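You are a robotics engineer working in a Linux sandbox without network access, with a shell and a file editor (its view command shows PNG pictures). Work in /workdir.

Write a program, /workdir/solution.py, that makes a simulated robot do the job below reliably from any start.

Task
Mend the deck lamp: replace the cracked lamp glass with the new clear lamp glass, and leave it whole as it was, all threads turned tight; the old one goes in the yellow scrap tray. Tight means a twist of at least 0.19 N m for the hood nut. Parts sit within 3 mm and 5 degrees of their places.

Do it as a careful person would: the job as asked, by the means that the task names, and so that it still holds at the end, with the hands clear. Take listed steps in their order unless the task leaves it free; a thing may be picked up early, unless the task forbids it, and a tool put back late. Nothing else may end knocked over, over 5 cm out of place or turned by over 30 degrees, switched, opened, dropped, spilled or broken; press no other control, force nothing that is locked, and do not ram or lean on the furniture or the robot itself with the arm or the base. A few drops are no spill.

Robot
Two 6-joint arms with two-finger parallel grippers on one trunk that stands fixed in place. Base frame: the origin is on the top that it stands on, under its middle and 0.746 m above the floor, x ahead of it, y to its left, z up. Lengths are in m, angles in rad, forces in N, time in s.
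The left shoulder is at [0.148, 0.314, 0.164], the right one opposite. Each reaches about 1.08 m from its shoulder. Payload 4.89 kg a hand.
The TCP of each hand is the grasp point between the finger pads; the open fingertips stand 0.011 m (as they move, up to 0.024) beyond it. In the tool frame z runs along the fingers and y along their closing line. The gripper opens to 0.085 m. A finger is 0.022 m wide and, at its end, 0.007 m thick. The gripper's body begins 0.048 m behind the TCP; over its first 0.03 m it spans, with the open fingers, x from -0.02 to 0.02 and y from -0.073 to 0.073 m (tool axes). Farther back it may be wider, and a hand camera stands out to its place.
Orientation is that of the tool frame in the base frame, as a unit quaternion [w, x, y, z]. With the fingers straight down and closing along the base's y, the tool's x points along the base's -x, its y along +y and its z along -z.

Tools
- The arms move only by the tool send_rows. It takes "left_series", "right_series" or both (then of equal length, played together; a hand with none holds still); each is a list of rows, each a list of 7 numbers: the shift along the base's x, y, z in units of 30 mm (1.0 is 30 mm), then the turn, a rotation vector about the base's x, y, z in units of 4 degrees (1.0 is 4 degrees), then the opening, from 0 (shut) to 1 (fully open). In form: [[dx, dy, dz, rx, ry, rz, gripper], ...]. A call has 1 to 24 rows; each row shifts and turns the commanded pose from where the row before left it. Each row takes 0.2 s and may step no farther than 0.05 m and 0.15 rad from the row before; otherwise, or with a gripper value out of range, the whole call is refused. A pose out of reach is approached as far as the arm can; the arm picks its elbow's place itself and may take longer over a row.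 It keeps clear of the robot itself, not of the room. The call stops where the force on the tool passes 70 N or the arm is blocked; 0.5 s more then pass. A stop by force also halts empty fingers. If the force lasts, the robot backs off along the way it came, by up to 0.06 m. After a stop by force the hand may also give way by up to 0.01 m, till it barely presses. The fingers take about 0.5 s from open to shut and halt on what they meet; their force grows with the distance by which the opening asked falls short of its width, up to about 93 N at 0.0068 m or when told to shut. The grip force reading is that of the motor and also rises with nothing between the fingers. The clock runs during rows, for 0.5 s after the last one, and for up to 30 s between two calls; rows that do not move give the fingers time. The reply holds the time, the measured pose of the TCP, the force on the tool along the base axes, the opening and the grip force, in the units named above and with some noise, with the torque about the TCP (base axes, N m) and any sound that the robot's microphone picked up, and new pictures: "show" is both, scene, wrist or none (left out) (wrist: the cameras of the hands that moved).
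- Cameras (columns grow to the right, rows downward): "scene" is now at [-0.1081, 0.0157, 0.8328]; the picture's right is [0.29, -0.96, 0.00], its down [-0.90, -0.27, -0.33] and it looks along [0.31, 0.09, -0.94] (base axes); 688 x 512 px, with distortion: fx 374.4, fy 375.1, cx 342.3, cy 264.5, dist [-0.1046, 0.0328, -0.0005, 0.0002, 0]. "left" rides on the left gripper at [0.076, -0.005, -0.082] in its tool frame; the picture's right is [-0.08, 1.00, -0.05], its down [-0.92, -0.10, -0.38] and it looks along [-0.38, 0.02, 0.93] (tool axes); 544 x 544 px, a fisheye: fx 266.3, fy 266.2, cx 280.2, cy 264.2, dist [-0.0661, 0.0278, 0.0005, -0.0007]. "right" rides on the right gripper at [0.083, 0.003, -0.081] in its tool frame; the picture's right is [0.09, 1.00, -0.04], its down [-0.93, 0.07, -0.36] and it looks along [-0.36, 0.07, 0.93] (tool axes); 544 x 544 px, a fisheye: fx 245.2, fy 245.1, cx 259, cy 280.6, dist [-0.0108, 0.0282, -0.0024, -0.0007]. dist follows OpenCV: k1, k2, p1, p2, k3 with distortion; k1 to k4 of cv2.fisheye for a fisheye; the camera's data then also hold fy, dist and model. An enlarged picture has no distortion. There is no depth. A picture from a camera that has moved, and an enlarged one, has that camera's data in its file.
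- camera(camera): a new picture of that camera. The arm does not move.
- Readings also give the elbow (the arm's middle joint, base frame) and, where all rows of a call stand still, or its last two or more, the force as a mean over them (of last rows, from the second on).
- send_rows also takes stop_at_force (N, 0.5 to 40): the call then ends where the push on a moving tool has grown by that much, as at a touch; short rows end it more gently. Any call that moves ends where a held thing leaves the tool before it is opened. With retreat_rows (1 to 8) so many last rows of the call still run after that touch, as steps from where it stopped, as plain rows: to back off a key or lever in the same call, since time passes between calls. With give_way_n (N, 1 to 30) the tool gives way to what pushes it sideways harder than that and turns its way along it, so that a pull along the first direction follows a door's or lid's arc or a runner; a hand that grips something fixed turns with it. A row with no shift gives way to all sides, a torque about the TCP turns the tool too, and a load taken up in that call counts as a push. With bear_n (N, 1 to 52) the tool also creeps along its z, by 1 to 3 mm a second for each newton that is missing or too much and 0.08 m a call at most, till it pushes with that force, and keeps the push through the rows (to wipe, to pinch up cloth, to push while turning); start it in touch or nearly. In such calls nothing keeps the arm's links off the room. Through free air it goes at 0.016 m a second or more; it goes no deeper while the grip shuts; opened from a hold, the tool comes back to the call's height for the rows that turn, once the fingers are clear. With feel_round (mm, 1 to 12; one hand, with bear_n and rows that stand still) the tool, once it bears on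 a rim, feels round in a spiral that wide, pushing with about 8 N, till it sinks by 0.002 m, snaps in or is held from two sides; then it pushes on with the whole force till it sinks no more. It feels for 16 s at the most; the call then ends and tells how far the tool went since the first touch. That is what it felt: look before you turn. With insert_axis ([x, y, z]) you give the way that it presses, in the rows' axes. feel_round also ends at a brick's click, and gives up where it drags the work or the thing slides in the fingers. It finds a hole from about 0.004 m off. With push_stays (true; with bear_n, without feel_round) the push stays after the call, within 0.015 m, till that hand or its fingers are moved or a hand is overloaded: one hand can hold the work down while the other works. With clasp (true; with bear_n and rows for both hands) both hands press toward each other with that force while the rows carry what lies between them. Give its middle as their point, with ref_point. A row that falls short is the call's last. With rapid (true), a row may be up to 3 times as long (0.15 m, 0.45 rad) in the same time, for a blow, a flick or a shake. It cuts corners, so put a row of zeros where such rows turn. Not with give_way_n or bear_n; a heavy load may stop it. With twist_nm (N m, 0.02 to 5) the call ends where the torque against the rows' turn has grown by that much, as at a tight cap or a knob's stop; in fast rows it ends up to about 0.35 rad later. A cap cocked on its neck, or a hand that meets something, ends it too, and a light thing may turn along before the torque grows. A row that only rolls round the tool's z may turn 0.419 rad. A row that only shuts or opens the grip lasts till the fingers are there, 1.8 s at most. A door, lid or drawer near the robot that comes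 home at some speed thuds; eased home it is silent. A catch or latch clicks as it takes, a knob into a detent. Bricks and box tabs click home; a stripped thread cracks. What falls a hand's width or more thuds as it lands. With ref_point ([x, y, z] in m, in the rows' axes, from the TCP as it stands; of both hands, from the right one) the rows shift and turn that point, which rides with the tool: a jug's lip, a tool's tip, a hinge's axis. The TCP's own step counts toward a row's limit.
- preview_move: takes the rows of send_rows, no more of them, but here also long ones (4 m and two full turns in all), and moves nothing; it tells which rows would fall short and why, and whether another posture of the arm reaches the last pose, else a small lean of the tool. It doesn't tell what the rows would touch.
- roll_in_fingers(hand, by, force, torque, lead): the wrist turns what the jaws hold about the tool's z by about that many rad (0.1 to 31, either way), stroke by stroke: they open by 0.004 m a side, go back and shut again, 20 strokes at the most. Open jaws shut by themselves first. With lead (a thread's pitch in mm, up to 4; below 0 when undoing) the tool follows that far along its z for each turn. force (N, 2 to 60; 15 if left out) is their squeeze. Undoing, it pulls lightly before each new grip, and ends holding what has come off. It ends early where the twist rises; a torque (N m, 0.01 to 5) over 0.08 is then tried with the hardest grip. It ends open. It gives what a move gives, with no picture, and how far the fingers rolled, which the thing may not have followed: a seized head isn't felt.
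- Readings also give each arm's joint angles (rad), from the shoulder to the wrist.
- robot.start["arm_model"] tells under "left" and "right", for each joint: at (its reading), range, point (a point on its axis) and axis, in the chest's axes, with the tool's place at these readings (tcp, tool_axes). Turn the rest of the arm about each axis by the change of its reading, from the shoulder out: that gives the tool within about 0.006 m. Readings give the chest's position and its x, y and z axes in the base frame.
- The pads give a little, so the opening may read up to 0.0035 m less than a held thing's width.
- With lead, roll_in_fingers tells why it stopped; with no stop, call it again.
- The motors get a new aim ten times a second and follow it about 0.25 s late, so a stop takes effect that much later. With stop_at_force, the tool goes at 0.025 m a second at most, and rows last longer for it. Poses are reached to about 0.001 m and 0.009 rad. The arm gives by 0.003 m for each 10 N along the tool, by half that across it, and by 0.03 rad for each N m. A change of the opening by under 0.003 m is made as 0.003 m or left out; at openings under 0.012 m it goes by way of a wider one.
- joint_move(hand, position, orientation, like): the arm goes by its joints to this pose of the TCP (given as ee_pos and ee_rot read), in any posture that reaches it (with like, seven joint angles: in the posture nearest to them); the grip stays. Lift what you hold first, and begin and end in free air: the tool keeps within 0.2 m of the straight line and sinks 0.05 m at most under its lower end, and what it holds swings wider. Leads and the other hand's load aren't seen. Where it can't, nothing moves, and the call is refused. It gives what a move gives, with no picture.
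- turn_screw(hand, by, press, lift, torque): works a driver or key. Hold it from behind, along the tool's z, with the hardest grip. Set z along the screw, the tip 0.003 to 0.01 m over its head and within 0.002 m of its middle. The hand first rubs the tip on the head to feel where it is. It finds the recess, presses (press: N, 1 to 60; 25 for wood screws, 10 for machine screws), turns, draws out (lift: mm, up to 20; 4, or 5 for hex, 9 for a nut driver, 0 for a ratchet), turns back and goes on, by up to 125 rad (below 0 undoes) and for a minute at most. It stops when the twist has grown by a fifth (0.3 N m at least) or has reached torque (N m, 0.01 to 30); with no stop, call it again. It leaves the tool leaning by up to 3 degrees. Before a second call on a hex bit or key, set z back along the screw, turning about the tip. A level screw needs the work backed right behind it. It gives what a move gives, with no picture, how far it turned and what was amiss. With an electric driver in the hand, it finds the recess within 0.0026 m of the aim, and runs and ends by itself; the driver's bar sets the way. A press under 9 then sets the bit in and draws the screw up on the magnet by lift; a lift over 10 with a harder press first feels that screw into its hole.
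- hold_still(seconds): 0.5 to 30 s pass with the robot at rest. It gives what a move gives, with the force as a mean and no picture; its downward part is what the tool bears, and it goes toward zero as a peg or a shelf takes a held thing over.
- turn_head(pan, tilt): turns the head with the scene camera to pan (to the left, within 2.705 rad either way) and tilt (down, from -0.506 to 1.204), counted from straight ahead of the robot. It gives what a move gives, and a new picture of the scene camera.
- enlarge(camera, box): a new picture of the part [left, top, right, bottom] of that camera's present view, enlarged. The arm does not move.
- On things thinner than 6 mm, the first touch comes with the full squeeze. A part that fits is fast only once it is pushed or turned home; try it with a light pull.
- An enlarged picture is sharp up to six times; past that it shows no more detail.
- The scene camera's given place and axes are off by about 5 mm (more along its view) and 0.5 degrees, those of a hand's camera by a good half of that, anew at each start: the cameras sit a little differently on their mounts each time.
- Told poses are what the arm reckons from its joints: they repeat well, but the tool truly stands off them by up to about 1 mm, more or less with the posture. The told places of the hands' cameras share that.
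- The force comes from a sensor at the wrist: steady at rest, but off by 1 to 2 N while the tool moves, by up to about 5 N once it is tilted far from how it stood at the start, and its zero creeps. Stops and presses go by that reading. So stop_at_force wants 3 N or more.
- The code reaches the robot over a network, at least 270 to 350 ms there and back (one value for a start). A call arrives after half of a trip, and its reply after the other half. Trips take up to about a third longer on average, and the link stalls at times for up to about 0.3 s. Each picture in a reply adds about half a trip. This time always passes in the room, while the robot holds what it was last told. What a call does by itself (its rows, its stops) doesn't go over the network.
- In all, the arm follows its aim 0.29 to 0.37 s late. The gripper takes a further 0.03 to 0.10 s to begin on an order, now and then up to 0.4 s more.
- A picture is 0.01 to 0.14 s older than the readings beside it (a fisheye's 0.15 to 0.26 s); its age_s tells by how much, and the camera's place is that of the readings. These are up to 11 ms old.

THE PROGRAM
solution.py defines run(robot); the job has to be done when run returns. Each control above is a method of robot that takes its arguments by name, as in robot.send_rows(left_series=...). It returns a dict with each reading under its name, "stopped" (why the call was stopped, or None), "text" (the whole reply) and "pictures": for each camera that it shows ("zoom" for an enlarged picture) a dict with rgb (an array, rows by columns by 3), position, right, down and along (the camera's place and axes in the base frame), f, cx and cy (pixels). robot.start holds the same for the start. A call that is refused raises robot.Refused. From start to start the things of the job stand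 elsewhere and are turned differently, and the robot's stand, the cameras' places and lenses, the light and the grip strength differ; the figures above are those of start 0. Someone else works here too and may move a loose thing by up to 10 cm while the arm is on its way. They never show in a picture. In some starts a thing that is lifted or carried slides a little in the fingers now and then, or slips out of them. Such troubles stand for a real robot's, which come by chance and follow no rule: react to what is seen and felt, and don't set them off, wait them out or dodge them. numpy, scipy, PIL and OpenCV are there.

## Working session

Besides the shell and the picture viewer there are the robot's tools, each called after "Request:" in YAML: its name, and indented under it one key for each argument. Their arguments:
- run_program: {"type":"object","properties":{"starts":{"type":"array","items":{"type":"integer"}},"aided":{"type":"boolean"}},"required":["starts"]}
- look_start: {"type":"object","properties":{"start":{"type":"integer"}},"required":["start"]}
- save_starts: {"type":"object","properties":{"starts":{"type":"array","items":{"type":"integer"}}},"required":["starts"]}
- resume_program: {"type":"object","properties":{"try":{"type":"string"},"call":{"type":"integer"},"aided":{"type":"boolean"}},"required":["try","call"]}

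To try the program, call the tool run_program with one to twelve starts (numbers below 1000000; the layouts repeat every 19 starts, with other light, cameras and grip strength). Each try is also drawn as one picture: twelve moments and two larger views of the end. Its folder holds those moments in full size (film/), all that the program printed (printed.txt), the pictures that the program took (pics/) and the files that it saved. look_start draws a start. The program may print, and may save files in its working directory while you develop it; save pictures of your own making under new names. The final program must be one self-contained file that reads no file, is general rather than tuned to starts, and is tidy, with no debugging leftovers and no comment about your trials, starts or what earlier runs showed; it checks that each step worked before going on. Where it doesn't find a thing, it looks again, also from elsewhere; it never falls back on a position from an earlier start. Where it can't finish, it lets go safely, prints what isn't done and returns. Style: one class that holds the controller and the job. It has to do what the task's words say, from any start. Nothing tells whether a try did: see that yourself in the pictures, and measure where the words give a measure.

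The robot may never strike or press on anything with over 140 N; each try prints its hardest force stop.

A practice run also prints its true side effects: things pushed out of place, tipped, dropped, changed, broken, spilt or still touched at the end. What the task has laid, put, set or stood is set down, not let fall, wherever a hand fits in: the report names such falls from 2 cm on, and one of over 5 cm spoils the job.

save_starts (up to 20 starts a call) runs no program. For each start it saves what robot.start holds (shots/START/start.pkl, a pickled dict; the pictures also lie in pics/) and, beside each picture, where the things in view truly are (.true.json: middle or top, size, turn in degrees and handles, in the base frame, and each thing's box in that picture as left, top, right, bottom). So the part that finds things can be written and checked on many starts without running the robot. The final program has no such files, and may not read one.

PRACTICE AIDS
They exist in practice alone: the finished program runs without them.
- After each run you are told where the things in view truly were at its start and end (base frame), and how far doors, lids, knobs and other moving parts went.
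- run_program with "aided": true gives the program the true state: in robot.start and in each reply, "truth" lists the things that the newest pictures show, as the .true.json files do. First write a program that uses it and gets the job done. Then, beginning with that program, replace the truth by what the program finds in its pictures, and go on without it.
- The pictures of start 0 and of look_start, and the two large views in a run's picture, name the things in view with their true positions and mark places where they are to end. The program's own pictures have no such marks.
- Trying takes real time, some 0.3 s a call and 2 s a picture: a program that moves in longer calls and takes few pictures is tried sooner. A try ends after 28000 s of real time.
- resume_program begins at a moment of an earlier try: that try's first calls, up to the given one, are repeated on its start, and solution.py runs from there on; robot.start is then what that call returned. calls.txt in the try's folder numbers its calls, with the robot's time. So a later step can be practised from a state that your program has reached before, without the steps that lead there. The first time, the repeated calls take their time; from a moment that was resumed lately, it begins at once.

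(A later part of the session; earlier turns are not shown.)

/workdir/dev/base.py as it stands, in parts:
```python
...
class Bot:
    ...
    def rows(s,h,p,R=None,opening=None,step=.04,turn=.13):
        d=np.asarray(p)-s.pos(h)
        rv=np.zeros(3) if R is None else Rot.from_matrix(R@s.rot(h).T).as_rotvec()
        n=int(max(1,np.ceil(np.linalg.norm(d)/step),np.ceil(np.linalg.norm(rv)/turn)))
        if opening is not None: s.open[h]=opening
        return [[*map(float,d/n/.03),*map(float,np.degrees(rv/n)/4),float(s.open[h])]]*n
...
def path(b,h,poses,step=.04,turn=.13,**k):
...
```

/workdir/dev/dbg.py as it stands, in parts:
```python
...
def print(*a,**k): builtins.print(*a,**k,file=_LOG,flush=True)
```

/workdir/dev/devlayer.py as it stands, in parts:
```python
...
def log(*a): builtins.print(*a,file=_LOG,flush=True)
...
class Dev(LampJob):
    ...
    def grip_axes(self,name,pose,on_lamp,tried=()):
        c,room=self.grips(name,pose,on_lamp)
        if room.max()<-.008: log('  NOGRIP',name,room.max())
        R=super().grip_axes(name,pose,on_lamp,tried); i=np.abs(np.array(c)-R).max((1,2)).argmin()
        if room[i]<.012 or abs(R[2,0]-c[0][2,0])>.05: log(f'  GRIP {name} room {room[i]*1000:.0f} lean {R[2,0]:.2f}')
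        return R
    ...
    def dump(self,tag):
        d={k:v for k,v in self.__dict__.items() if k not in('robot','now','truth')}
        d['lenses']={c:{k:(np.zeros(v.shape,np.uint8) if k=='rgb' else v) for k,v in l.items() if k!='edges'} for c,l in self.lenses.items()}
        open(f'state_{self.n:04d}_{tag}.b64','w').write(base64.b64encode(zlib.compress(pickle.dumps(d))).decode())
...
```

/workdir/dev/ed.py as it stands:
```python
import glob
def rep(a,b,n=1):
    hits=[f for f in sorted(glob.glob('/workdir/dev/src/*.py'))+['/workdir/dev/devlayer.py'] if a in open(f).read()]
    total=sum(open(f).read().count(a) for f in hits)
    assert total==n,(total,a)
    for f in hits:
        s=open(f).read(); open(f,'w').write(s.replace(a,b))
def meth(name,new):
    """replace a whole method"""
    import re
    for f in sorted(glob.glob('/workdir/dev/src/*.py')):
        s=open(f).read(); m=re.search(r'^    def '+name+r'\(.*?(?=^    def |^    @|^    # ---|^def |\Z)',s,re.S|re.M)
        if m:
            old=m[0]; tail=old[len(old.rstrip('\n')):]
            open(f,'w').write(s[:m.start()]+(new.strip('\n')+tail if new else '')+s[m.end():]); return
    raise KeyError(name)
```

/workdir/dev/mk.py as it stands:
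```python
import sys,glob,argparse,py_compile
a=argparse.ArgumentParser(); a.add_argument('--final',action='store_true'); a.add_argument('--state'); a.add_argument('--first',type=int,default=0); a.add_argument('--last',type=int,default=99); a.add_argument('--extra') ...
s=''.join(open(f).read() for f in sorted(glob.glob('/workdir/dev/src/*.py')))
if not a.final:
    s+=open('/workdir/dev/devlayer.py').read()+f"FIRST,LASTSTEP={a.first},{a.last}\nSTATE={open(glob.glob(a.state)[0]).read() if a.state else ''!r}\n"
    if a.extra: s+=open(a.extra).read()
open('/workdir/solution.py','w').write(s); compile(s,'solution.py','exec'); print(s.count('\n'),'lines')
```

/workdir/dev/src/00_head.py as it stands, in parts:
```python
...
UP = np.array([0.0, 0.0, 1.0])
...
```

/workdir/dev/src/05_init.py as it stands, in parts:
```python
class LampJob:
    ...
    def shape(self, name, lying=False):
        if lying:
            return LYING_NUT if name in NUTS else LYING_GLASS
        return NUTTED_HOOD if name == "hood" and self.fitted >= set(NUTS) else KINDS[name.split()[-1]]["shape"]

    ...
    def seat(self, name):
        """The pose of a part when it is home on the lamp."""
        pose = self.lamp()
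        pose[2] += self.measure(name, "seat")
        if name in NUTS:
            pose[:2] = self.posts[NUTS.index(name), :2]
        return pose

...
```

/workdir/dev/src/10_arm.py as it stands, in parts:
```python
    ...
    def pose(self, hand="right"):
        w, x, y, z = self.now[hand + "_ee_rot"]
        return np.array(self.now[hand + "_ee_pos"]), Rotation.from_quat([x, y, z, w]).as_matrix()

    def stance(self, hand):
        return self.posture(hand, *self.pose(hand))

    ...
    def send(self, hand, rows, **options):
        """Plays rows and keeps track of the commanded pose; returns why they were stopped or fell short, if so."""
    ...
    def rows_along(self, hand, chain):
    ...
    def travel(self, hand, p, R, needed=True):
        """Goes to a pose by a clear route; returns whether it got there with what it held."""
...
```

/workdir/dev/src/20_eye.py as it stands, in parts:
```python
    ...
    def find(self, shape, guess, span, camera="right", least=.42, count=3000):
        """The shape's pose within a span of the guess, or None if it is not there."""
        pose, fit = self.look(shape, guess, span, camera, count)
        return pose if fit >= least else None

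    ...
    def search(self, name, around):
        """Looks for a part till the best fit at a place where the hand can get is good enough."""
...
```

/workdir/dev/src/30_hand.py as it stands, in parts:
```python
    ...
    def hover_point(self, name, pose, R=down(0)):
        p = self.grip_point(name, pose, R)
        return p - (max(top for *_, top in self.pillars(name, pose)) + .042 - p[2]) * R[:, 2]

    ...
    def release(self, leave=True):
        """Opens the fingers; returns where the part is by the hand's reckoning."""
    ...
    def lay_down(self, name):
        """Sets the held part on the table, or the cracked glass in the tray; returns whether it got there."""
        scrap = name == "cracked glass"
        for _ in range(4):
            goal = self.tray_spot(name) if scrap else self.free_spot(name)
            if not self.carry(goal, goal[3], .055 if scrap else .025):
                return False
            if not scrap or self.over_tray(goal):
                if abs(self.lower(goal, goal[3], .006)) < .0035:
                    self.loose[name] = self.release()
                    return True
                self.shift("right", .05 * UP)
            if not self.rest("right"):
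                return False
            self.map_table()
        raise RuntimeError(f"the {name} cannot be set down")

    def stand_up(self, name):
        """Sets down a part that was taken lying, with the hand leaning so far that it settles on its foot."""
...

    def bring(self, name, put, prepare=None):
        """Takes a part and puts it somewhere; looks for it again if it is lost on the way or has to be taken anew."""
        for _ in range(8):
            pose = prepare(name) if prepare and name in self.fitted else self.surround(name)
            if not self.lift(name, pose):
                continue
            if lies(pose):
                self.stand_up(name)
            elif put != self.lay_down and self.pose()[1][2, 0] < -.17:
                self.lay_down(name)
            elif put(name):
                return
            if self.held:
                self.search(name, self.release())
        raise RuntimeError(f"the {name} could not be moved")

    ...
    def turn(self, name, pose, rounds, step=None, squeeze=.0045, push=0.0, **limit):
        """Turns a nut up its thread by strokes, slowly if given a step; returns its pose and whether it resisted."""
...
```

View /workdir/runs/040_start57/film.png

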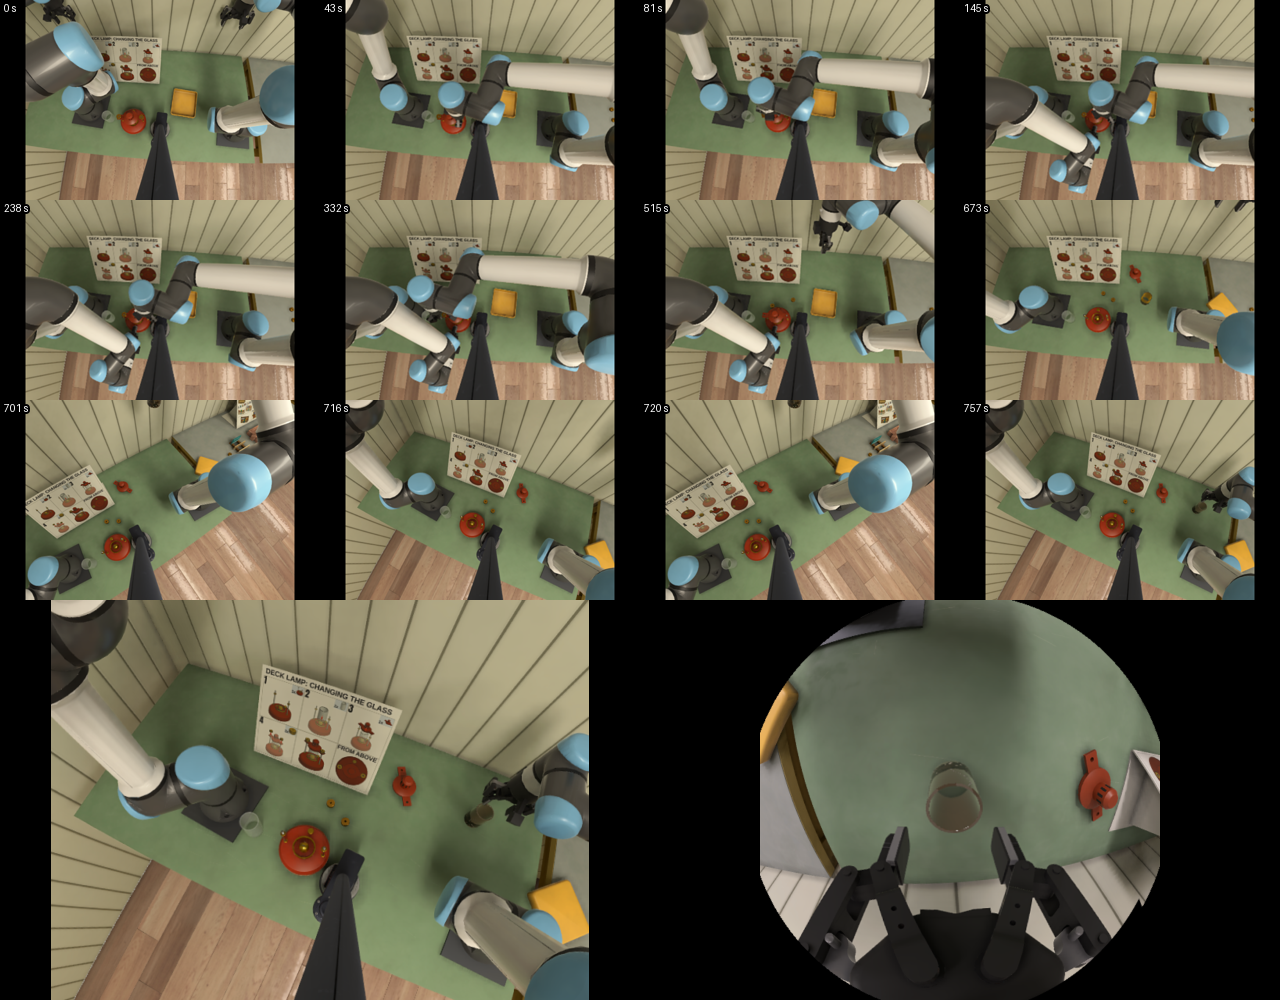

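```bash
cd /workdir/dev; grep -n "TRAY\|TRUEMOVED" ../runs/040_start57/log.txt | cut -c1-220; grep -h stand_up ../runs/039*/log.txt ../runs/040*/log.txt | cut -c1-140
```

```text
8:  TRAY True ((172.0, -114.0), (168.0, 140.0), 0.0)
35:  TRAY True ((172.0, -116.0), (144.0, 168.0), 90.0)
49:  TRUEMOVED lamp hood [0.023 0.152 0.136] [0.036 0.13  0.136]
50:  TRUEMOVED cracked lamp glass [0.023 0.151 0.076] [0.036 0.129 0.076]
51:  TRUEMOVED deck lamp [0.023 0.152 0.063] [0.036 0.13  0.063]
60:  TRAY True ((172.0, -116.0), (144.0, 168.0), 90.0)
309:  TRUEMOVED yellow scrap tray [ 0.171 -0.118 -0.002] [ 0.17  -0.129 -0.002]
310:  TRUEMOVED scrap tray [ 0.171 -0.118  0.009] [ 0.17  -0.129  0.009]
374:  TRAY False False
376:  TRAY False False
377:  TRAY False False
378:  TRAY False False
379:  TRAY False False
402:  TRAY False False
404:  TRAY False False
405:  TRAY False False
406:  TRAY False False
407:  TRAY False False
245 [518] stand_up.travel._send r p[304.5 -154.3 85.9] y-41.1 [-19.5  24.3] F[ 0.5 -1.1 -0.4] T-0.05 w25.5 g19 
246 [521] stand_up.travel._send r p[295.4 -175.5 45.3] y-60.0 [-23.8  40.4] F[ 0.4 -2.2  0.2] T-0.1 w25.5 g18 
247 [525] stand_up.shift._send r p[296.1 -175.3 18.5] y-59.9 [-23.8  40.4] F[ 0.4 -1.7  1.4] T-0.06 w25.5 g19 stopped in row 16 (right hand)
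311 [661] stand_up.travel._send r p[336.5 -433.6 206.2] y-71.1 [-11.2   0.1] F[ 9.9 -9.4 -1. ] T0.79 w55.2 g26 
312 [665] stand_up.travel._send r p[264.2 -255.9 79.0] y-60.6 [-27.9  48.5] F[ 0.1 -0.7  2.2] T-0.05 w48.0 g0 
199 [452] stand_up.travel._send r p[130.7 -87.6 120.9] y70.6 [-46.3   8.2] F[ 1.1 -2.4  3.2] T-0.27 w23.5 g19 
200 [458] stand_up.travel._send r p[247.8 -181.2 113.8] y-30.7 [-33.   38.6] F[-0.6 -1.8  2.1] T-0.19 w23.5 g19 
201 [460] stand_up.travel._send r p[312.2 -256.0 48.0] y-59.1 [-23.8  40.7] F[-0.4 -1.6  1.8] T-0.12 w23.5 g20 
202 [464] stand_up.shift._send r p[312.2 -255.7 20.5] y-59.0 [-23.8  40.6] F[-0.3 -1.5  2.7] T-0.13 w23.5 g19 stopped in row 17 (right hand)
```

```bash
cd /workdir/dev; cat > x57.py <<'E'
DONE=set()
def _send(self,hand,rows,**o):
    f=sys._getframe(1)
    if self.held and f.f_code.co_name=='travel' and f.f_back.f_code.co_name=='carry' and not DONE:
        DONE.add(1); k=8; rows=[list(r) for r in rows[:k]]
        for r in rows[-2:]: r[6]=min(1,(self.width['right']+.008)/.085)
        log('  INJECT',k); LampJob.send(self,hand,rows,**o); self.aim[hand]=self.pose(hand); return 'left the tool'
    if f.f_code.co_name=='travel' and f.f_back.f_code.co_name=='stand_up':
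        for i in range(0,len(rows),3):
            r=LampJob.send(self,hand,rows[i:i+3],**o); log('   J',self.now['right_joint angles'],self.now['right_elbow'],self.stance('right').round(2))
        raise RuntimeError('end')
    return LampJob.send(self,hand,rows,**o)
Dev.send=_send
def _ra(self,hand,chain):
    log('  CHAIN',np.array(chain).round(2).tolist()); return LampJob.rows_along(self,hand,chain)
Dev.rows_along=_ra
def _su(self,name): self.dump('stand'); return LampJob.stand_up(self,name)
Dev.stand_up=_su
Dev.let_go=lambda self:None
E
python3 mk.py --first 7 --last 8 --state '../runs/040_start57/state_0256_s7.b64' --extra x57.py
```

```text
1498 lines
```

Request:
resume_program:
  try: "040_start57"
  call: 256
  aided: true

```text
start 57: the program ran to its end; ended at 652 s after 45 calls; force stops 0; side effects: dl cracked is still touched; picture: runs/042_start57/film.png
truly, at the start (base frame, m): clear lamp glass middle [0.023, 0.291, 0.032], turned -46.0 degrees; lamp hood middle [0.023, 0.152, 0.136], turned -83.0 degrees; hood nut middle [0.016, 0.207, 0.126], turned -83.0 degrees; hood nut middle [0.03, 0.098, 0.126], turned -83.0 degrees; cracked lamp glass middle [0.023, 0.151, 0.076], turned -83.0 degrees; yellow scrap tray top [0.171, -0.118, -0.002], turned -91.0 degrees; leaflet middle [0.352, 0.245, 0.119], turned -86.0 degrees
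truly, at the end (base frame, m): clear lamp glass middle [0.023, 0.291, 0.032], turned -46.0 degrees; lamp hood middle [0.36, -0.048, 0.023], turned -150.0 degrees; hood nut middle [0.2, 0.128, 0.001], turned -59.0 degrees; hood nut middle [0.216, 0.022, 0.001], turned 77.0 degrees; cracked lamp glass middle [0.258, -0.246, 0.063], turned 41.0 degrees; yellow scrap tray top [0.171, -0.118, -0.002], turned -91.0 degrees; scrap tray middle [0.171, -0.118, 0.009], turned -91.0 degrees
Stopped: end. Not done: take off the cracked glass.
```

```bash
cd /workdir/dev; tail -22 ../runs/042_start57/log.txt | cut -c1-260 | grep -v "stand_up.travel"
```

```text
   J [1.031, 0.023, 0.0, 2.145, 2.161, 1.58, 0.161] [0.0591, -0.4078, 0.5889] [1.03 0.33 0.2  0.01 1.58 0.16]
   J [0.901, -0.014, 0.0, 2.187, 2.077, 1.515, 0.119] [0.051, -0.42, 0.5893] [0.9  0.32 0.2  0.1  1.52 0.12]
   J [0.712, -0.07, 0.0, 2.243, 1.944, 1.429, 0.068] [0.0328, -0.434, 0.588] [0.71 0.29 0.2  0.23 1.43 0.07]
   J [0.518, -0.126, 0.0, 2.295, 1.803, 1.337, 0.012] [0.011, -0.44, 0.5861] [0.52 0.27 0.2  0.37 1.34 0.01]
   J [0.325, -0.19, 0.0, 2.351, 1.658, 1.246, -0.04] [-0.018, -0.4391, 0.5809] [ 0.32  0.25  0.2   0.5   1.25 -0.04]
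   J [0.131, -0.258, 0.0, 2.405, 1.513, 1.155, -0.103] [-0.0481, -0.4271, 0.5748] [ 0.13  0.22  0.2   0.63  1.16 -0.1 ]
   J [0.005, -0.239, 0.0, 2.428, 1.443, 1.119, -0.094] [-0.041, -0.4128, 0.577] [ 0.01  0.22  0.19  0.75  1.12 -0.09]
   J [-0.178, -0.105, 0.0, 2.442, 1.391, 1.108, -0.024] [0.0171, -0.4051, 0.5869] [-0.18  0.24  0.15  0.95  1.11 -0.02]
   J [-0.36, 0.026, 0.0, 2.445, 1.337, 1.098, 0.045] [0.0729, -0.4168, 0.5891] [-0.36  0.26  0.12  1.13  1.1   0.04]
   J [-0.543, 0.173, 0.0, 2.428, 1.267, 1.087, 0.115] [0.1259, -0.452, 0.5831] [-0.54  0.27  0.08  1.33  1.09  0.12]
   J [-0.543, 0.237, 0.0, 2.442, 1.344, 1.087, 0.115] [0.149, -0.465, 0.5769] [-0.54  0.27  0.06  1.34  1.09  0.11]
```

```bash
cd /workdir; cat > solution.py <<'E'
def run(robot):
    print(robot.start['text'][:1500])
E
```

```text
(no output)
```

Request:
resume_program:
  try: "040_start57"
  call: 311
  aided: true

```text
start 57: the program ran to its end; ended at 661 s after 0 calls; force stops 0; side effects: dl cracked is still touched; dl scrap is still touched; picture: runs/043_start57/film.png
truly, at the start (base frame, m): clear lamp glass middle [0.023, 0.291, 0.032], turned -46.0 degrees; lamp hood middle [0.023, 0.152, 0.136], turned -83.0 degrees; hood nut middle [0.016, 0.207, 0.126], turned -83.0 degrees; hood nut middle [0.03, 0.098, 0.126], turned -83.0 degrees; cracked lamp glass middle [0.023, 0.151, 0.076], turned -83.0 degrees; yellow scrap tray top [0.171, -0.118, -0.002], turned -91.0 degrees; leaflet middle [0.352, 0.245, 0.119], turned -86.0 degrees
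truly, at the end (base frame, m): clear lamp glass middle [0.023, 0.291, 0.032], turned -46.0 degrees; lamp hood middle [0.36, -0.048, 0.023], turned -150.0 degrees; hood nut middle [0.2, 0.128, 0.001], turned -59.0 degrees; hood nut middle [0.168, 0.064, 0.001], turned 24.0 degrees; cracked lamp glass middle [0.34, -0.446, 0.193], turned 18.0 degrees; yellow scrap tray top [0.224, -0.415, 0.193], turned -160.0 degrees; scrap tray middle [0.226, -0.415, 0.203], turned -160.0 degrees
time: 661.1
left_ee_pos: [-0.1861, 0.345, 0.6912]
left_ee_rot: [-0.001, 0.913, 0.408, 0.003]
left_force: [-0.6, 0.3, -0.7]
left_wrist_torque: [-0.07, -0.08, -0.04]
left_gripper_width: 0.0
left_grasp_force: 33.0
left_joint angles: [2.299, -0.138, 0.0, 0.614, 0.471, 1.571, -0.002]
left_elbow: [0.094, 0.4679, 0.585]
right_ee_pos: [0.3363, -0.4336, 0.2062]
right_ee_rot: [-0.08, 0.576, 0.812, -0.056]
right_force: [9.9, -9.4, -1.0]
right_wrist_torque: [0.25, 0.0, 0.79]
right_gripper_width: 0.0552
right_grasp_force: 26.4
right_joint angles: [-0.469, -0.454, 0.0, 2.243, 1.613, 1.658, 0.773]
right_elbow: [-0.1029, -0.329, 0.546]
right joints allow a turn about the tool's z of: [2.269, -3.84]
the right upper arm leant on something, up to 14 N
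chest position: [-0.0, -0.0001, 0.1639]
chest axes: [[1.0, 0.0, 0.0], [0.0, 1.0, 0.0001], [0.0, -0.0001, 1.0]]
head pan, tilt: [0.15, 1.251]
```

```bash
cd /workdir/runs; grep -l "INJECT" */log.txt > /tmp/inj.txt; for f in 0[0-3]*/log.txt; do grep -q "$f" /tmp/inj.txt && continue; awk -v f=$f '/^===/{s=$0} /held thing|left the tool|thud/{print f, s, substr($0,1,170)}' $f; done; ls | grep -c start; for f in 0[0-3]*/log.txt; do grep -q "=== 9" $f && echo -n "${f%%/*} "; done
```

```text
018_start12/log.txt  [184.6] stroke 0.003 right p=[0.137  0.0961 0.1495] yaw=138.7 F=[-0.3 -0.4  0.4] T=[-0.02, -0.04, -0.03] w=0.0229 g=8.9 stop=stopped in row 10 (right hand): the held thin
018_start12/log.txt     >> stopped in row 10 (right hand): the held thing left the tool; the commanded pose is now the measured one
018_start12/log.txt  [189.3] stroke 0.003 right p=[0.1368 0.0961 0.1502] yaw=138.8 F=[0.2 0.  0.4] T=[0.0, 0.06, 0.02] w=0.0229 g=7.7 stop=stopped in row 10 (right hand): the held thing left 
018_start12/log.txt     >> stopped in row 10 (right hand): the held thing left the tool; the commanded pose is now the measured one
018_start6/log.txt  [88.3] stroke 0.002 right p=[0.1358 0.0756 0.1665] yaw=43.0 F=[ 0.6 -0.4  0.6] T=[-0.04, 0.01, 0.03] w=0.0281 g=17.3 stop=stopped in row 10 (right hand): the held thing l
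018_start6/log.txt     >> stopped in row 10 (right hand): the held thing left the tool; the commanded pose is now the measured one
018_start6/log.txt  [113.3] stroke 0.004 right p=[0.1347 0.0759 0.1658] yaw=54.4 F=[-2.  -1.6  0. ] T=[0.06, 0.04, 0.04] w=0.0228 g=0.3 stop=stopped in row 10 (right hand): the held thing le
018_start6/log.txt     >> stopped in row 10 (right hand): the held thing left the tool; the commanded pose is now the measured one
030_start22/log.txt === 4 take off the right nut 81 [179] unscrew.turn r p[136.2 -5.7 167.8] y136.8 [ 0.1 -0.1] F[-0.9  0.1  1.3] T0.04 w26.9 g19 stopped in row 13 (right hand): the held thing left the tool; the comm
030_start22/log.txt === 4 take off the right nut 88 [203] unscrew.turn r p[136.4 -6.3 170.1] y137.4 [-0.1 -0.1] F[-0.5  0.2  0.6] T0.01 w26.9 g18 stopped in row 13 (right hand): the held thing left the tool; the comm
030_start22/log.txt === 5 take off the left nut 116 [252] unscrew.turn r p[138.2 113.9 164.0] y136.8 [ 0.3 -0.1] F[0.  0.1 1. ] T0.04 w26.9 g15 stopped in row 13 (right hand): the held thing left the tool; the comm
030_start22/log.txt === 5 take off the left nut 147 [344] unscrew.turn r p[138.0 115.6 169.9] y137.2 [-0.2  0.2] F[-0.2 -0.1  0.2] T0.01 w26.9 g18 stopped in row 13 (right hand): the held thing left the tool; the comm
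030_start22/log.txt === 11 screw on the right nut 280 [604] screw_down.screw_down.turn r p[138.3 -5.7 169.0] y42.8 [-0.1  0.1] F[-0.5 -0.2  0.1] T0.01 w26.2 g24 stopped in row 13 (right hand): the held thing left the too
030_start22/log.txt === 11 screw on the right nut 285 [620] screw_down.screw_down.turn r p[138.2 -5.7 167.2] y42.7 [0. 0.] F[-0.7  0.3 -0.3] T0.02 w25.6 g9 stopped in row 13 (right hand): the held thing left the tool; th
030_start22/log.txt === 11 screw on the right nut 289 [631] screw_down.screw_down.turn r p[137.2 -6.7 166.8] y42.6 [0.1 0. ] F[ 0.3 -0.7 -0.4] T0.06 w25.0 g3 stopped in row 13 (right hand): the held thing left the tool; 
030_start22/log.txt === 11 screw on the right nut 310 [694] screw_down.screw_down.turn r p[136.8 -7.9 164.0] y75.6 [-0.2  0. ] F[ 0.   0.8 -0.2] T0.19 w25.9 g22 stopped in row 16 (right hand): the held thing left the too
030_start25/log.txt === 11 screw on the right nut 375 [828] screw_down.screw_down.turn r p[134.9 74.1 169.8] y42.8 [ 0.3 -0.2] F[ 0.7 -0.5  0.3] T0.03 w27.2 g16 stopped in row 13 (right hand): the held thing left the too
030_start29/log.txt === 4 take off the right nut 104 [251] lay_down.carry.travel r p[230.8 -117.9 161.6] y70.4 [0.  0.2] F[-0.7  0.8  0.2] T-0.01 w19.6 g0 stopped in row 6 (right hand): the held thing left the tool; the
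030_start29/log.txt === 4 take off the right nut    >> heard: thud
030_start31/log.txt === 4 take off the right nut 59 [123] unscrew.turn r p[139.0 95.4 147.8] y130.2 [0.2 0.3] F[0.1 0.2 0.7] T0.01 w24.3 g22 stopped in row 13 (right hand): the held thing left the tool; the comm
030_start31/log.txt === 4 take off the right nut 68 [149] unscrew.turn r p[139.7 95.2 149.2] y139.1 [ 0.1 -0.1] F[ 0.2 -0.1  0.9] T-0.04 w22.8 g8 stopped in row 13 (right hand): the held thing left the tool; the comm
030_start31/log.txt === 4 take off the right nut 92 [223] unscrew.turn r p[139.6 94.6 152.6] y140.1 [ 0.1 -0. ] F[0.2 0.3 0.6] T-0.02 w23.6 g27 stopped in row 13 (right hand): the held thing left the tool; the comm
030_start31/log.txt === 5 take off the left nut 138 [310] unscrew.turn r p[137.6 203.7 147.6] y136.7 [-0.  -0.1] F[0.4 0.2 1. ] T0.0 w22.8 g9 stopped in row 9 (right hand): the held thing left the tool; the comma
033_start32/log.txt === 10 put on the hood 233 [541] put_on.put_on.carry.travel r p[266.6 -139.1 185.3] y133.8 [ 0.2 -0.1] F[ 1.   0.2 -1.1] T0.0 w33.7 g0 stopped in row 6 (right hand): the held thing left the too
033_start32/log.txt === 12 screw on the left nut 351 [800] put_on.put_on.carry.travel r p[266.9 29.7 86.8] y98.1 [0.3 0. ] F[ 0.2 -0.2 -1.1] T0.01 w21.1 g0 stopped in row 4 (right hand): the held thing left the tool; th
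035_start24/log.txt === 99 post 116 [356] <lambda>.post.loosen r p[151.3 100.4 152.4] y93.4 [0.5 0.2] F[0.9 0.9 0.1] T0.03 w11.7 g0 stopped in row 15 (right hand): the held thing left the tool; the comm
037_start48/log.txt === 11 screw on the right nut 294 [662] put_on.put_on.carry.travel r p[247.2 -64.8 116.8] y90.3 [ 0.3 -0.2] F[-0.5  0.1 -0.6] T-0.03 w18.9 g0 stopped in row 5 (right hand): the held thing left the too
134
027_start0 027_start12 027_start14 027_start16 027_start17 027_start19 027_start7 027_start8 028_start1 030_start19 030_start21 030_start22 030_start24 030_start25 030_start27 030_start29 030_start31 030_start34 030_start7 031_start7 032_start25 032_start7 033_start19 033_start20 033_start21 033_start22 033_start23 033_start24 033_start29 033_start30 033_start31 033_start32 033_start33 033_start35 034_start21 034_start24 034_start32 034_start35 035_start21 035_start24 035_start32 035_start35 036_start21 036_start24 036_start29 036_start32 037_start37 037_start39 037_start40 037_start41 037_start42 037_start43 037_start45 037_start46 037_start48 039_start63 
```

```bash
cd /workdir/dev; cat > /tmp/e.py <<'E'
import sys; sys.path.insert(0,'/workdir/dev')
from ed import *
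rep('''        for _ in range(4):
            if pose[2] - self.seat(name)[2] < .002:
                pose = self.turn(name, pose, .125, step=.035, squeeze=.012)[0]''','''        for squeeze in (.005, .0065, .012, .012):
            if pose[2] - self.seat(name)[2] < .002:
                pose = self.turn(name, pose, .125, step=.035, squeeze=squeeze)[0]''')
rep('''            if self.held:
                self.search(name, self.release())
''','''            if self.held:
                self.recover(name, self.release())
''')
rep('''    def bring(self, name, put, prepare=None):''','''    def recover(self, name, lost):
        """Finds a part that left the fingers at this pose: back on its seat, or else on the table."""
        if np.linalg.norm((lost - self.seat(name))[:2]) < .07:
            self.fitted.add(name)
            guess = self.seat(name) + [0, 0, .005, 0, 0, 0, 0]
            R = self.grip_axes(name, guess, True)
            self.travel("right", self.hover_point(name, guess, R) + .02 * UP, R)
            if self.find(self.shape(name), guess, [.005, .005, .008, .1 * (name == "hood")], least=.5) is not None:
                return
        self.search(name, lost)

    def bring(self, name, put, prepare=None):''')
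E
python3 /tmp/e.py; python3 bl.py 040 | tail -30; cat bl.py
```

```text
040 49 T-0.2 w24.9 g54 > T-0.03 w24.9 g53 y-93>y-48 [-0.1 -0.2 -0.1] n34 || T-0.05 w24.9 g52 > T-0.01 w24.9 g52 y-94>y-48 [-0.3 0.1 -0.1] n34
040 50 T0.25 w22.9 g76 > T0.0 w22.9 g76 y-89>y-43 [0.3 -0.5 -0.1] n30 || T-0.2 w24.5 g83 > T-0.03 w24.5 g83 y-89>y-43 [-0.6 0.3 -0.5] n58
040 51 T-0.09 w25.5 g85 > T-0.02 w25.5 g85 y-92>y-47 [0.5 -0.1 0.3] n26 || T0.04 w27.4 g94 > T-0.02 w27.4 g95 y-92>y-47 [0.1 -0.0 -0.1] n34
040 52 T-0.03 w22.9 g76 > T0.0 w22.9 g75 y-90>y-45 [0.0 -0.1 0.1] n34 || T0.14 w23.1 g75 > T-0.01 w22.9 g74 y-91>y-47 [0.1 0.3 -0.3] n39
040 55 T0.03 w25.7 g48 > T0.02 w25.7 g48 y-94>y-49 [0.1 0.1 0.2] n30 || T-0.02 w25.7 g50 > T0.01 w16.0 g0 y-94>y-165 [-0.8 -0.0 0.1] n24
040 56 T-0.03 w25.5 g37 > T-0.03 w25.5 g37 y-94>y-49 [-0.2 -0.2 0.1] n30 || T0.02 w25.8 g34 > T0.01 w25.8 g34 y-94>y-49 [-0.0 0.0 -0.1] n26
040 57 T0.06 w24.0 g43 > T0.01 w24.0 g43 y-83>y-38 [-0.4 -0.0 0.1] n38 || T0.04 w23.2 g41 > T0.0 w23.2 g42 y-83>y-38 [-0.2 0.1 -0.0] n32
040 58 T0.18 w24.4 g78 > T0.01 w24.4 g78 y-96>y-51 [0.2 -0.2 0.2] n30 || T0.23 w24.4 g76 > T0.0 w24.4 g76 y-96>y-51 [-0.4 0.3 0.4] n30
040 59 T0.05 w23.5 g48 > T0.0 w24.0 g48 y-94>y-49 [0.2 -0.0 0.3] n26 || T0.08 w24.0 g48 > T-0.02 w24.0 g48 y-94>y-49 [-0.2 0.1 0.3] n26
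040 63 T-0.03 w26.0 g54 > T-0.01 w26.0 g54 y-89>y-44 [0.1 -0.2 0.1] n34 || T-0.04 w27.5 g62 > T-0.02 w27.5 g62 y-89>y-44 [-0.0 -0.3 -0.1] n46
import sys,glob,re
for d in sorted(sum([glob.glob(f'/workdir/runs/{r}_start*') for r in sys.argv[1:]],[])):
    t=open(d+'/log.txt').read(); o=[]
    for m in re.finditer(r'=== [45].*?(?====|\Z)',t,re.S):
        L=m[0].split('\n'); i=[k for k,l in enumerate(L) if 'unscrew.turn' in l and 'sight' not in l]
        if len(i)<3: continue
        f=lambda l:re.search(r'T\S+ w\S+ g\S+',l)[0]
        y0=[l for l in L[:i[0]] if 'FIND' in l][-1].split()[-2]; y1=[l for l in L[i[1]:] if 'FIND' in l][0]
        o.append(f"{f(L[i[0]])} > {f(L[i[1]])} {y0}>{y1.split()[-2]} {re.search(r' d(.[^]]*.)',y1)[1]} n{len(i)}")
    print(d[-11:].replace('_start',' '),' || '.join(o))
```

```bash
cd /workdir/dev; python3 mk.py
```

```text
1490 lines
```

Request:
run_program:
  starts: [60,61,62,64,65,67,68,69,70,71,72,73]
  aided: true

```text
start 60: the program ran to its end; ended at 1055 s after 446 calls; force stops 0; side effects: none; picture: runs/044_start60/film.png
truly, at the start (base frame, m): clear lamp glass middle [0.142, 0.208, 0.04], turned -124.0 degrees; lamp hood middle [0.137, 0.054, 0.154], turned -91.0 degrees; hood nut middle [0.138, 0.115, 0.143], turned -91.0 degrees; hood nut middle [0.137, -0.006, 0.143], turned -91.0 degrees; cracked lamp glass middle [0.137, 0.054, 0.088], turned -91.0 degrees; yellow scrap tray top [0.095, -0.238, 0.003], turned -105.0 degrees; leaflet middle [0.476, 0.133, 0.123], turned -91.0 degrees
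truly, at the end (base frame, m): clear lamp glass middle [0.139, 0.053, 0.088], turned -155.0 degrees; lamp hood middle [0.138, 0.053, 0.154], turned -91.0 degrees; hood nut middle [0.14, 0.113, 0.143], turned -154.0 degrees; hood nut middle [0.136, -0.008, 0.143], turned -164.0 degrees; cracked lamp glass middle [0.08, -0.212, 0.044], turned -90.0 degrees; yellow scrap tray top [0.095, -0.238, 0.003], turned -105.0 degrees
The lamp is mended and the cracked glass is in the tray.

start 61: the program ran to its end; ended at 1120 s after 475 calls; force stops 0; side effects: none; picture: runs/044_start61/film.png
truly, at the start (base frame, m): clear lamp glass middle [0.187, 0.347, 0.041], turned -91.0 degrees; lamp hood middle [0.145, 0.147, 0.159], turned -91.0 degrees; hood nut middle [0.146, 0.209, 0.148], turned -91.0 degrees; hood nut middle [0.145, 0.085, 0.148], turned -91.0 degrees; cracked lamp glass middle [0.145, 0.147, 0.091], turned -91.0 degrees; yellow scrap tray top [0.142, -0.143, 0.003], turned -91.0 degrees; leaflet middle [0.444, 0.144, 0.122], turned -91.0 degrees; deck lamp middle [0.145, 0.147, 0.076], turned -91.0 degrees
truly, at the end (base frame, m): clear lamp glass middle [0.147, 0.143, 0.091], turned -123.0 degrees; lamp hood middle [0.147, 0.144, 0.159], turned -92.0 degrees; hood nut middle [0.15, 0.206, 0.148], turned -52.0 degrees; hood nut middle [0.145, 0.081, 0.148], turned 163.0 degrees; cracked lamp glass middle [0.144, -0.145, 0.046], turned -90.0 degrees; yellow scrap tray top [0.142, -0.143, 0.003], turned -91.0 degrees
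The lamp is mended and the cracked glass is in the tray.

start 62: the program ran to its end; ended at 1035 s after 463 calls; force stops 0; side effects: none; picture: runs/044_start62/film.png
truly, at the start (base frame, m): clear lamp glass middle [0.076, 0.186, 0.034], turned -101.0 degrees; lamp hood middle [0.142, 0.046, 0.141], turned -94.0 degrees; hood nut middle [0.147, 0.103, 0.131], turned -94.0 degrees; hood nut middle [0.138, -0.011, 0.131], turned -94.0 degrees; cracked lamp glass middle [0.142, 0.046, 0.079], turned -94.0 degrees; yellow scrap tray top [0.124, -0.188, -0.001], turned -88.0 degrees; leaflet middle [0.372, 0.068, 0.126], turned -100.0 degrees
truly, at the end (base frame, m): clear lamp glass middle [0.147, 0.046, 0.079], turned -102.0 degrees; lamp hood middle [0.147, 0.045, 0.141], turned -91.0 degrees; hood nut middle [0.149, 0.103, 0.131], turned -41.0 degrees; hood nut middle [0.147, -0.011, 0.131], turned -118.0 degrees; cracked lamp glass middle [0.124, -0.183, 0.038], turned -60.0 degrees; yellow scrap tray top [0.124, -0.188, -0.001], turned -88.0 degrees
The lamp is mended and the cracked glass is in the tray.

start 64: the program ran to its end; ended at 1122 s after 489 calls; force stops 0; side effects: none; picture: runs/044_start64/film.png
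truly, at the start (base frame, m): clear lamp glass middle [0.075, 0.229, 0.033], turned -85.0 degrees; lamp hood middle [0.138, 0.04, 0.135], turned -94.0 degrees; hood nut middle [0.142, 0.094, 0.125], turned -94.0 degrees; hood nut middle [0.134, -0.014, 0.125], turned -94.0 degrees; cracked lamp glass middle [0.138, 0.04, 0.076], turned -94.0 degrees; yellow scrap tray top [0.057, -0.234, -0.001], turned -96.0 degrees; leaflet middle [0.345, 0.145, 0.124], turned -91.0 degrees
truly, at the end (base frame, m): clear lamp glass middle [0.138, 0.034, 0.076], turned -95.0 degrees; lamp hood middle [0.138, 0.034, 0.135], turned -99.0 degrees; hood nut middle [0.147, 0.087, 0.125], turned -173.0 degrees; hood nut middle [0.129, -0.019, 0.125], turned 161.0 degrees; cracked lamp glass middle [0.04, -0.221, 0.036], turned -112.0 degrees; yellow scrap tray top [0.057, -0.234, -0.001], turned -96.0 degrees
The lamp is mended and the cracked glass is in the tray.

start 65: the program ran to its end; ended at 1132 s after 501 calls; force stops 0; side effects: none; picture: runs/044_start65/film.png
truly, at the start (base frame, m): clear lamp glass middle [0.116, 0.224, 0.038], turned -111.0 degrees; lamp hood middle [0.139, 0.039, 0.15], turned -95.0 degrees; hood nut middle [0.144, 0.099, 0.14], turned -95.0 degrees; hood nut middle [0.134, -0.02, 0.14], turned -95.0 degrees; cracked lamp glass middle [0.139, 0.039, 0.085], turned -95.0 degrees; yellow scrap tray top [0.08, -0.248, 0.001], turned -65.0 degrees; leaflet middle [0.468, 0.081, 0.12], turned -86.0 degrees
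truly, at the end (base frame, m): clear lamp glass middle [0.14, 0.034, 0.085], turned -121.0 degrees; lamp hood middle [0.14, 0.034, 0.15], turned -99.0 degrees; hood nut middle [0.15, 0.093, 0.14], turned 103.0 degrees; hood nut middle [0.13, -0.025, 0.14], turned 74.0 degrees; cracked lamp glass middle [0.104, -0.219, 0.042], turned -100.0 degrees; yellow scrap tray top [0.08, -0.248, 0.001], turned -65.0 degrees
The lamp is mended and the cracked glass is in the tray.

start 67: the program ran to its end; ended at 1032 s after 460 calls; force stops 0; side effects: none; picture: runs/044_start67/film.png
truly, at the start (base frame, m): clear lamp glass middle [0.237, 0.158, 0.037], turned -116.0 degrees; lamp hood middle [0.151, 0.033, 0.14], turned -96.0 degrees; hood nut middle [0.156, 0.087, 0.13], turned -96.0 degrees; hood nut middle [0.145, -0.022, 0.13], turned -96.0 degrees; cracked lamp glass middle [0.151, 0.033, 0.08], turned -96.0 degrees; yellow scrap tray top [0.109, -0.202, 0.003], turned -128.0 degrees; leaflet middle [0.437, 0.025, 0.129], turned -107.0 degrees
truly, at the end (base frame, m): clear lamp glass middle [0.152, 0.031, 0.08], turned -122.0 degrees; lamp hood middle [0.151, 0.031, 0.14], turned -97.0 degrees; hood nut middle [0.158, 0.085, 0.13], turned 163.0 degrees; hood nut middle [0.145, -0.023, 0.13], turned 12.0 degrees; cracked lamp glass middle [0.096, -0.184, 0.041], turned -98.0 degrees; yellow scrap tray top [0.109, -0.202, 0.003], turned -128.0 degrees
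The lamp is mended and the cracked glass is in the tray.

start 68: the program ran to its end; ended at 1268 s after 541 calls; force stops 0; side effects: none; picture: runs/044_start68/film.png
truly, at the start (base frame, m): clear lamp glass middle [0.199, 0.217, 0.032], turned -83.0 degrees; lamp hood middle [0.15, 0.027, 0.144], turned -93.0 degrees; hood nut middle [0.153, 0.087, 0.134], turned -93.0 degrees; hood nut middle [0.147, -0.033, 0.134], turned -93.0 degrees; cracked lamp glass middle [0.15, 0.027, 0.079], turned -93.0 degrees; yellow scrap tray top [0.115, -0.228, -0.006], turned -118.0 degrees; leaflet middle [0.386, 0.059, 0.125], turned -87.0 degrees
truly, at the end (base frame, m): clear lamp glass middle [0.145, 0.02, 0.079], turned -100.0 degrees; lamp hood middle [0.146, 0.019, 0.144], turned -103.0 degrees; hood nut middle [0.158, 0.078, 0.134], turned -28.0 degrees; hood nut middle [0.134, -0.038, 0.134], turned -32.0 degrees; cracked lamp glass middle [0.091, -0.2, 0.035], turned -119.0 degrees; yellow scrap tray top [0.115, -0.228, -0.006], turned -118.0 degrees
The lamp is mended and the cracked glass is in the tray.

start 69: the program ran to its end; ended at 1179 s after 535 calls; force stops 0; side effects: none; picture: runs/044_start69/film.png
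truly, at the start (base frame, m): clear lamp glass middle [0.107, 0.297, 0.033], turned -59.0 degrees; lamp hood middle [0.136, 0.151, 0.136], turned -89.0 degrees; hood nut middle [0.135, 0.205, 0.127], turned -89.0 degrees; hood nut middle [0.138, 0.096, 0.127], turned -89.0 degrees; cracked lamp glass middle [0.136, 0.151, 0.076], turned -89.0 degrees; yellow scrap tray top [0.089, -0.147, -0.001], turned -83.0 degrees; leaflet middle [0.47, 0.209, 0.118], turned -107.0 degrees; deck lamp middle [0.136, 0.151, 0.064], turned -89.0 degrees
truly, at the end (base frame, m): clear lamp glass middle [0.139, 0.146, 0.076], turned -106.0 degrees; lamp hood middle [0.14, 0.147, 0.136], turned -90.0 degrees; hood nut middle [0.14, 0.201, 0.127], turned -169.0 degrees; hood nut middle [0.139, 0.092, 0.127], turned -14.0 degrees; cracked lamp glass middle [0.091, -0.147, 0.037], turned -60.0 degrees; yellow scrap tray top [0.089, -0.147, -0.001], turned -83.0 degrees
The lamp is mended and the cracked glass is in the tray.

start 70: the program ran to its end; ended at 1031 s after 448 calls; force stops 0; side effects: none; picture: runs/044_start70/film.png
truly, at the start (base frame, m): clear lamp glass middle [0.186, 0.341, 0.036], turned -92.0 degrees; lamp hood middle [0.14, 0.142, 0.152], turned -92.0 degrees; hood nut middle [0.142, 0.204, 0.141], turned -92.0 degrees; hood nut middle [0.138, 0.081, 0.141], turned -92.0 degrees; cracked lamp glass middle [0.14, 0.142, 0.085], turned -92.0 degrees; yellow scrap tray top [0.131, -0.147, -0.003], turned -92.0 degrees; leaflet middle [0.438, 0.133, 0.13], turned -92.0 degrees; deck lamp middle [0.14, 0.142, 0.07], turned -92.0 degrees
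truly, at the end (base frame, m): clear lamp glass middle [0.141, 0.14, 0.085], turned -125.0 degrees; lamp hood middle [0.14, 0.139, 0.152], turned -93.0 degrees; hood nut middle [0.145, 0.201, 0.141], turned 64.0 degrees; hood nut middle [0.138, 0.077, 0.141], turned -90.0 degrees; cracked lamp glass middle [0.132, -0.145, 0.039], turned -90.0 degrees; yellow scrap tray top [0.131, -0.147, -0.003], turned -92.0 degrees
The lamp is mended and the cracked glass is in the tray.

start 71: the program ran to its end; ended at 1555 s after 638 calls; force stops 0; side effects: none; picture: runs/044_start71/film.png
truly, at the start (base frame, m): clear lamp glass middle [0.082, 0.29, 0.029], turned -122.0 degrees; lamp hood middle [0.14, 0.143, 0.133], turned -90.0 degrees; hood nut middle [0.141, 0.198, 0.123], turned -90.0 degrees; hood nut middle [0.14, 0.087, 0.123], turned -90.0 degrees; cracked lamp glass middle [0.14, 0.143, 0.073], turned -90.0 degrees; yellow scrap tray top [0.166, -0.035, -0.005], turned -93.0 degrees; leaflet middle [0.425, 0.096, 0.114], turned -72.0 degrees; scrap tray middle [0.166, -0.035, 0.007], turned -93.0 degrees; deck lamp middle [0.14, 0.143, 0.06], turned -90.0 degrees
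truly, at the end (base frame, m): clear lamp glass middle [0.143, 0.136, 0.073], turned -114.0 degrees; lamp hood middle [0.143, 0.136, 0.133], turned -97.0 degrees; hood nut middle [0.15, 0.191, 0.124], turned 74.0 degrees; hood nut middle [0.136, 0.082, 0.124], turned 110.0 degrees; cracked lamp glass middle [0.167, -0.036, 0.033], turned -89.0 degrees
The lamp is mended and the cracked glass is in the tray.

start 72: the simulator could not run this start; take another

start 73: the program ran to its end; ended at 1368 s after 598 calls; force stops 0; side effects: none; picture: runs/044_start73/film.png
truly, at the start (base frame, m): clear lamp glass middle [0.213, 0.354, 0.032], turned -76.0 degrees; lamp hood middle [0.093, 0.131, 0.141], turned -92.0 degrees; hood nut middle [0.095, 0.189, 0.131], turned -92.0 degrees; hood nut middle [0.092, 0.073, 0.131], turned -92.0 degrees; cracked lamp glass middle [0.094, 0.13, 0.078], turned -91.0 degrees; yellow scrap tray top [0.184, -0.104, -0.003], turned -82.0 degrees; leaflet middle [0.39, 0.279, 0.119], turned -99.0 degrees; scrap tray middle [0.184, -0.104, 0.009], turned -82.0 degrees; deck lamp middle [0.093, 0.131, 0.065], turned -92.0 degrees
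truly, at the end (base frame, m): clear lamp glass middle [0.1, 0.127, 0.078], turned -84.0 degrees; lamp hood middle [0.1, 0.127, 0.141], turned -92.0 degrees; hood nut middle [0.101, 0.184, 0.131], turned -153.0 degrees; hood nut middle [0.099, 0.069, 0.131], turned 66.0 degrees; cracked lamp glass middle [0.18, -0.105, 0.037], turned -91.0 degrees
The lamp is mended and the cracked glass is in the tray.
```

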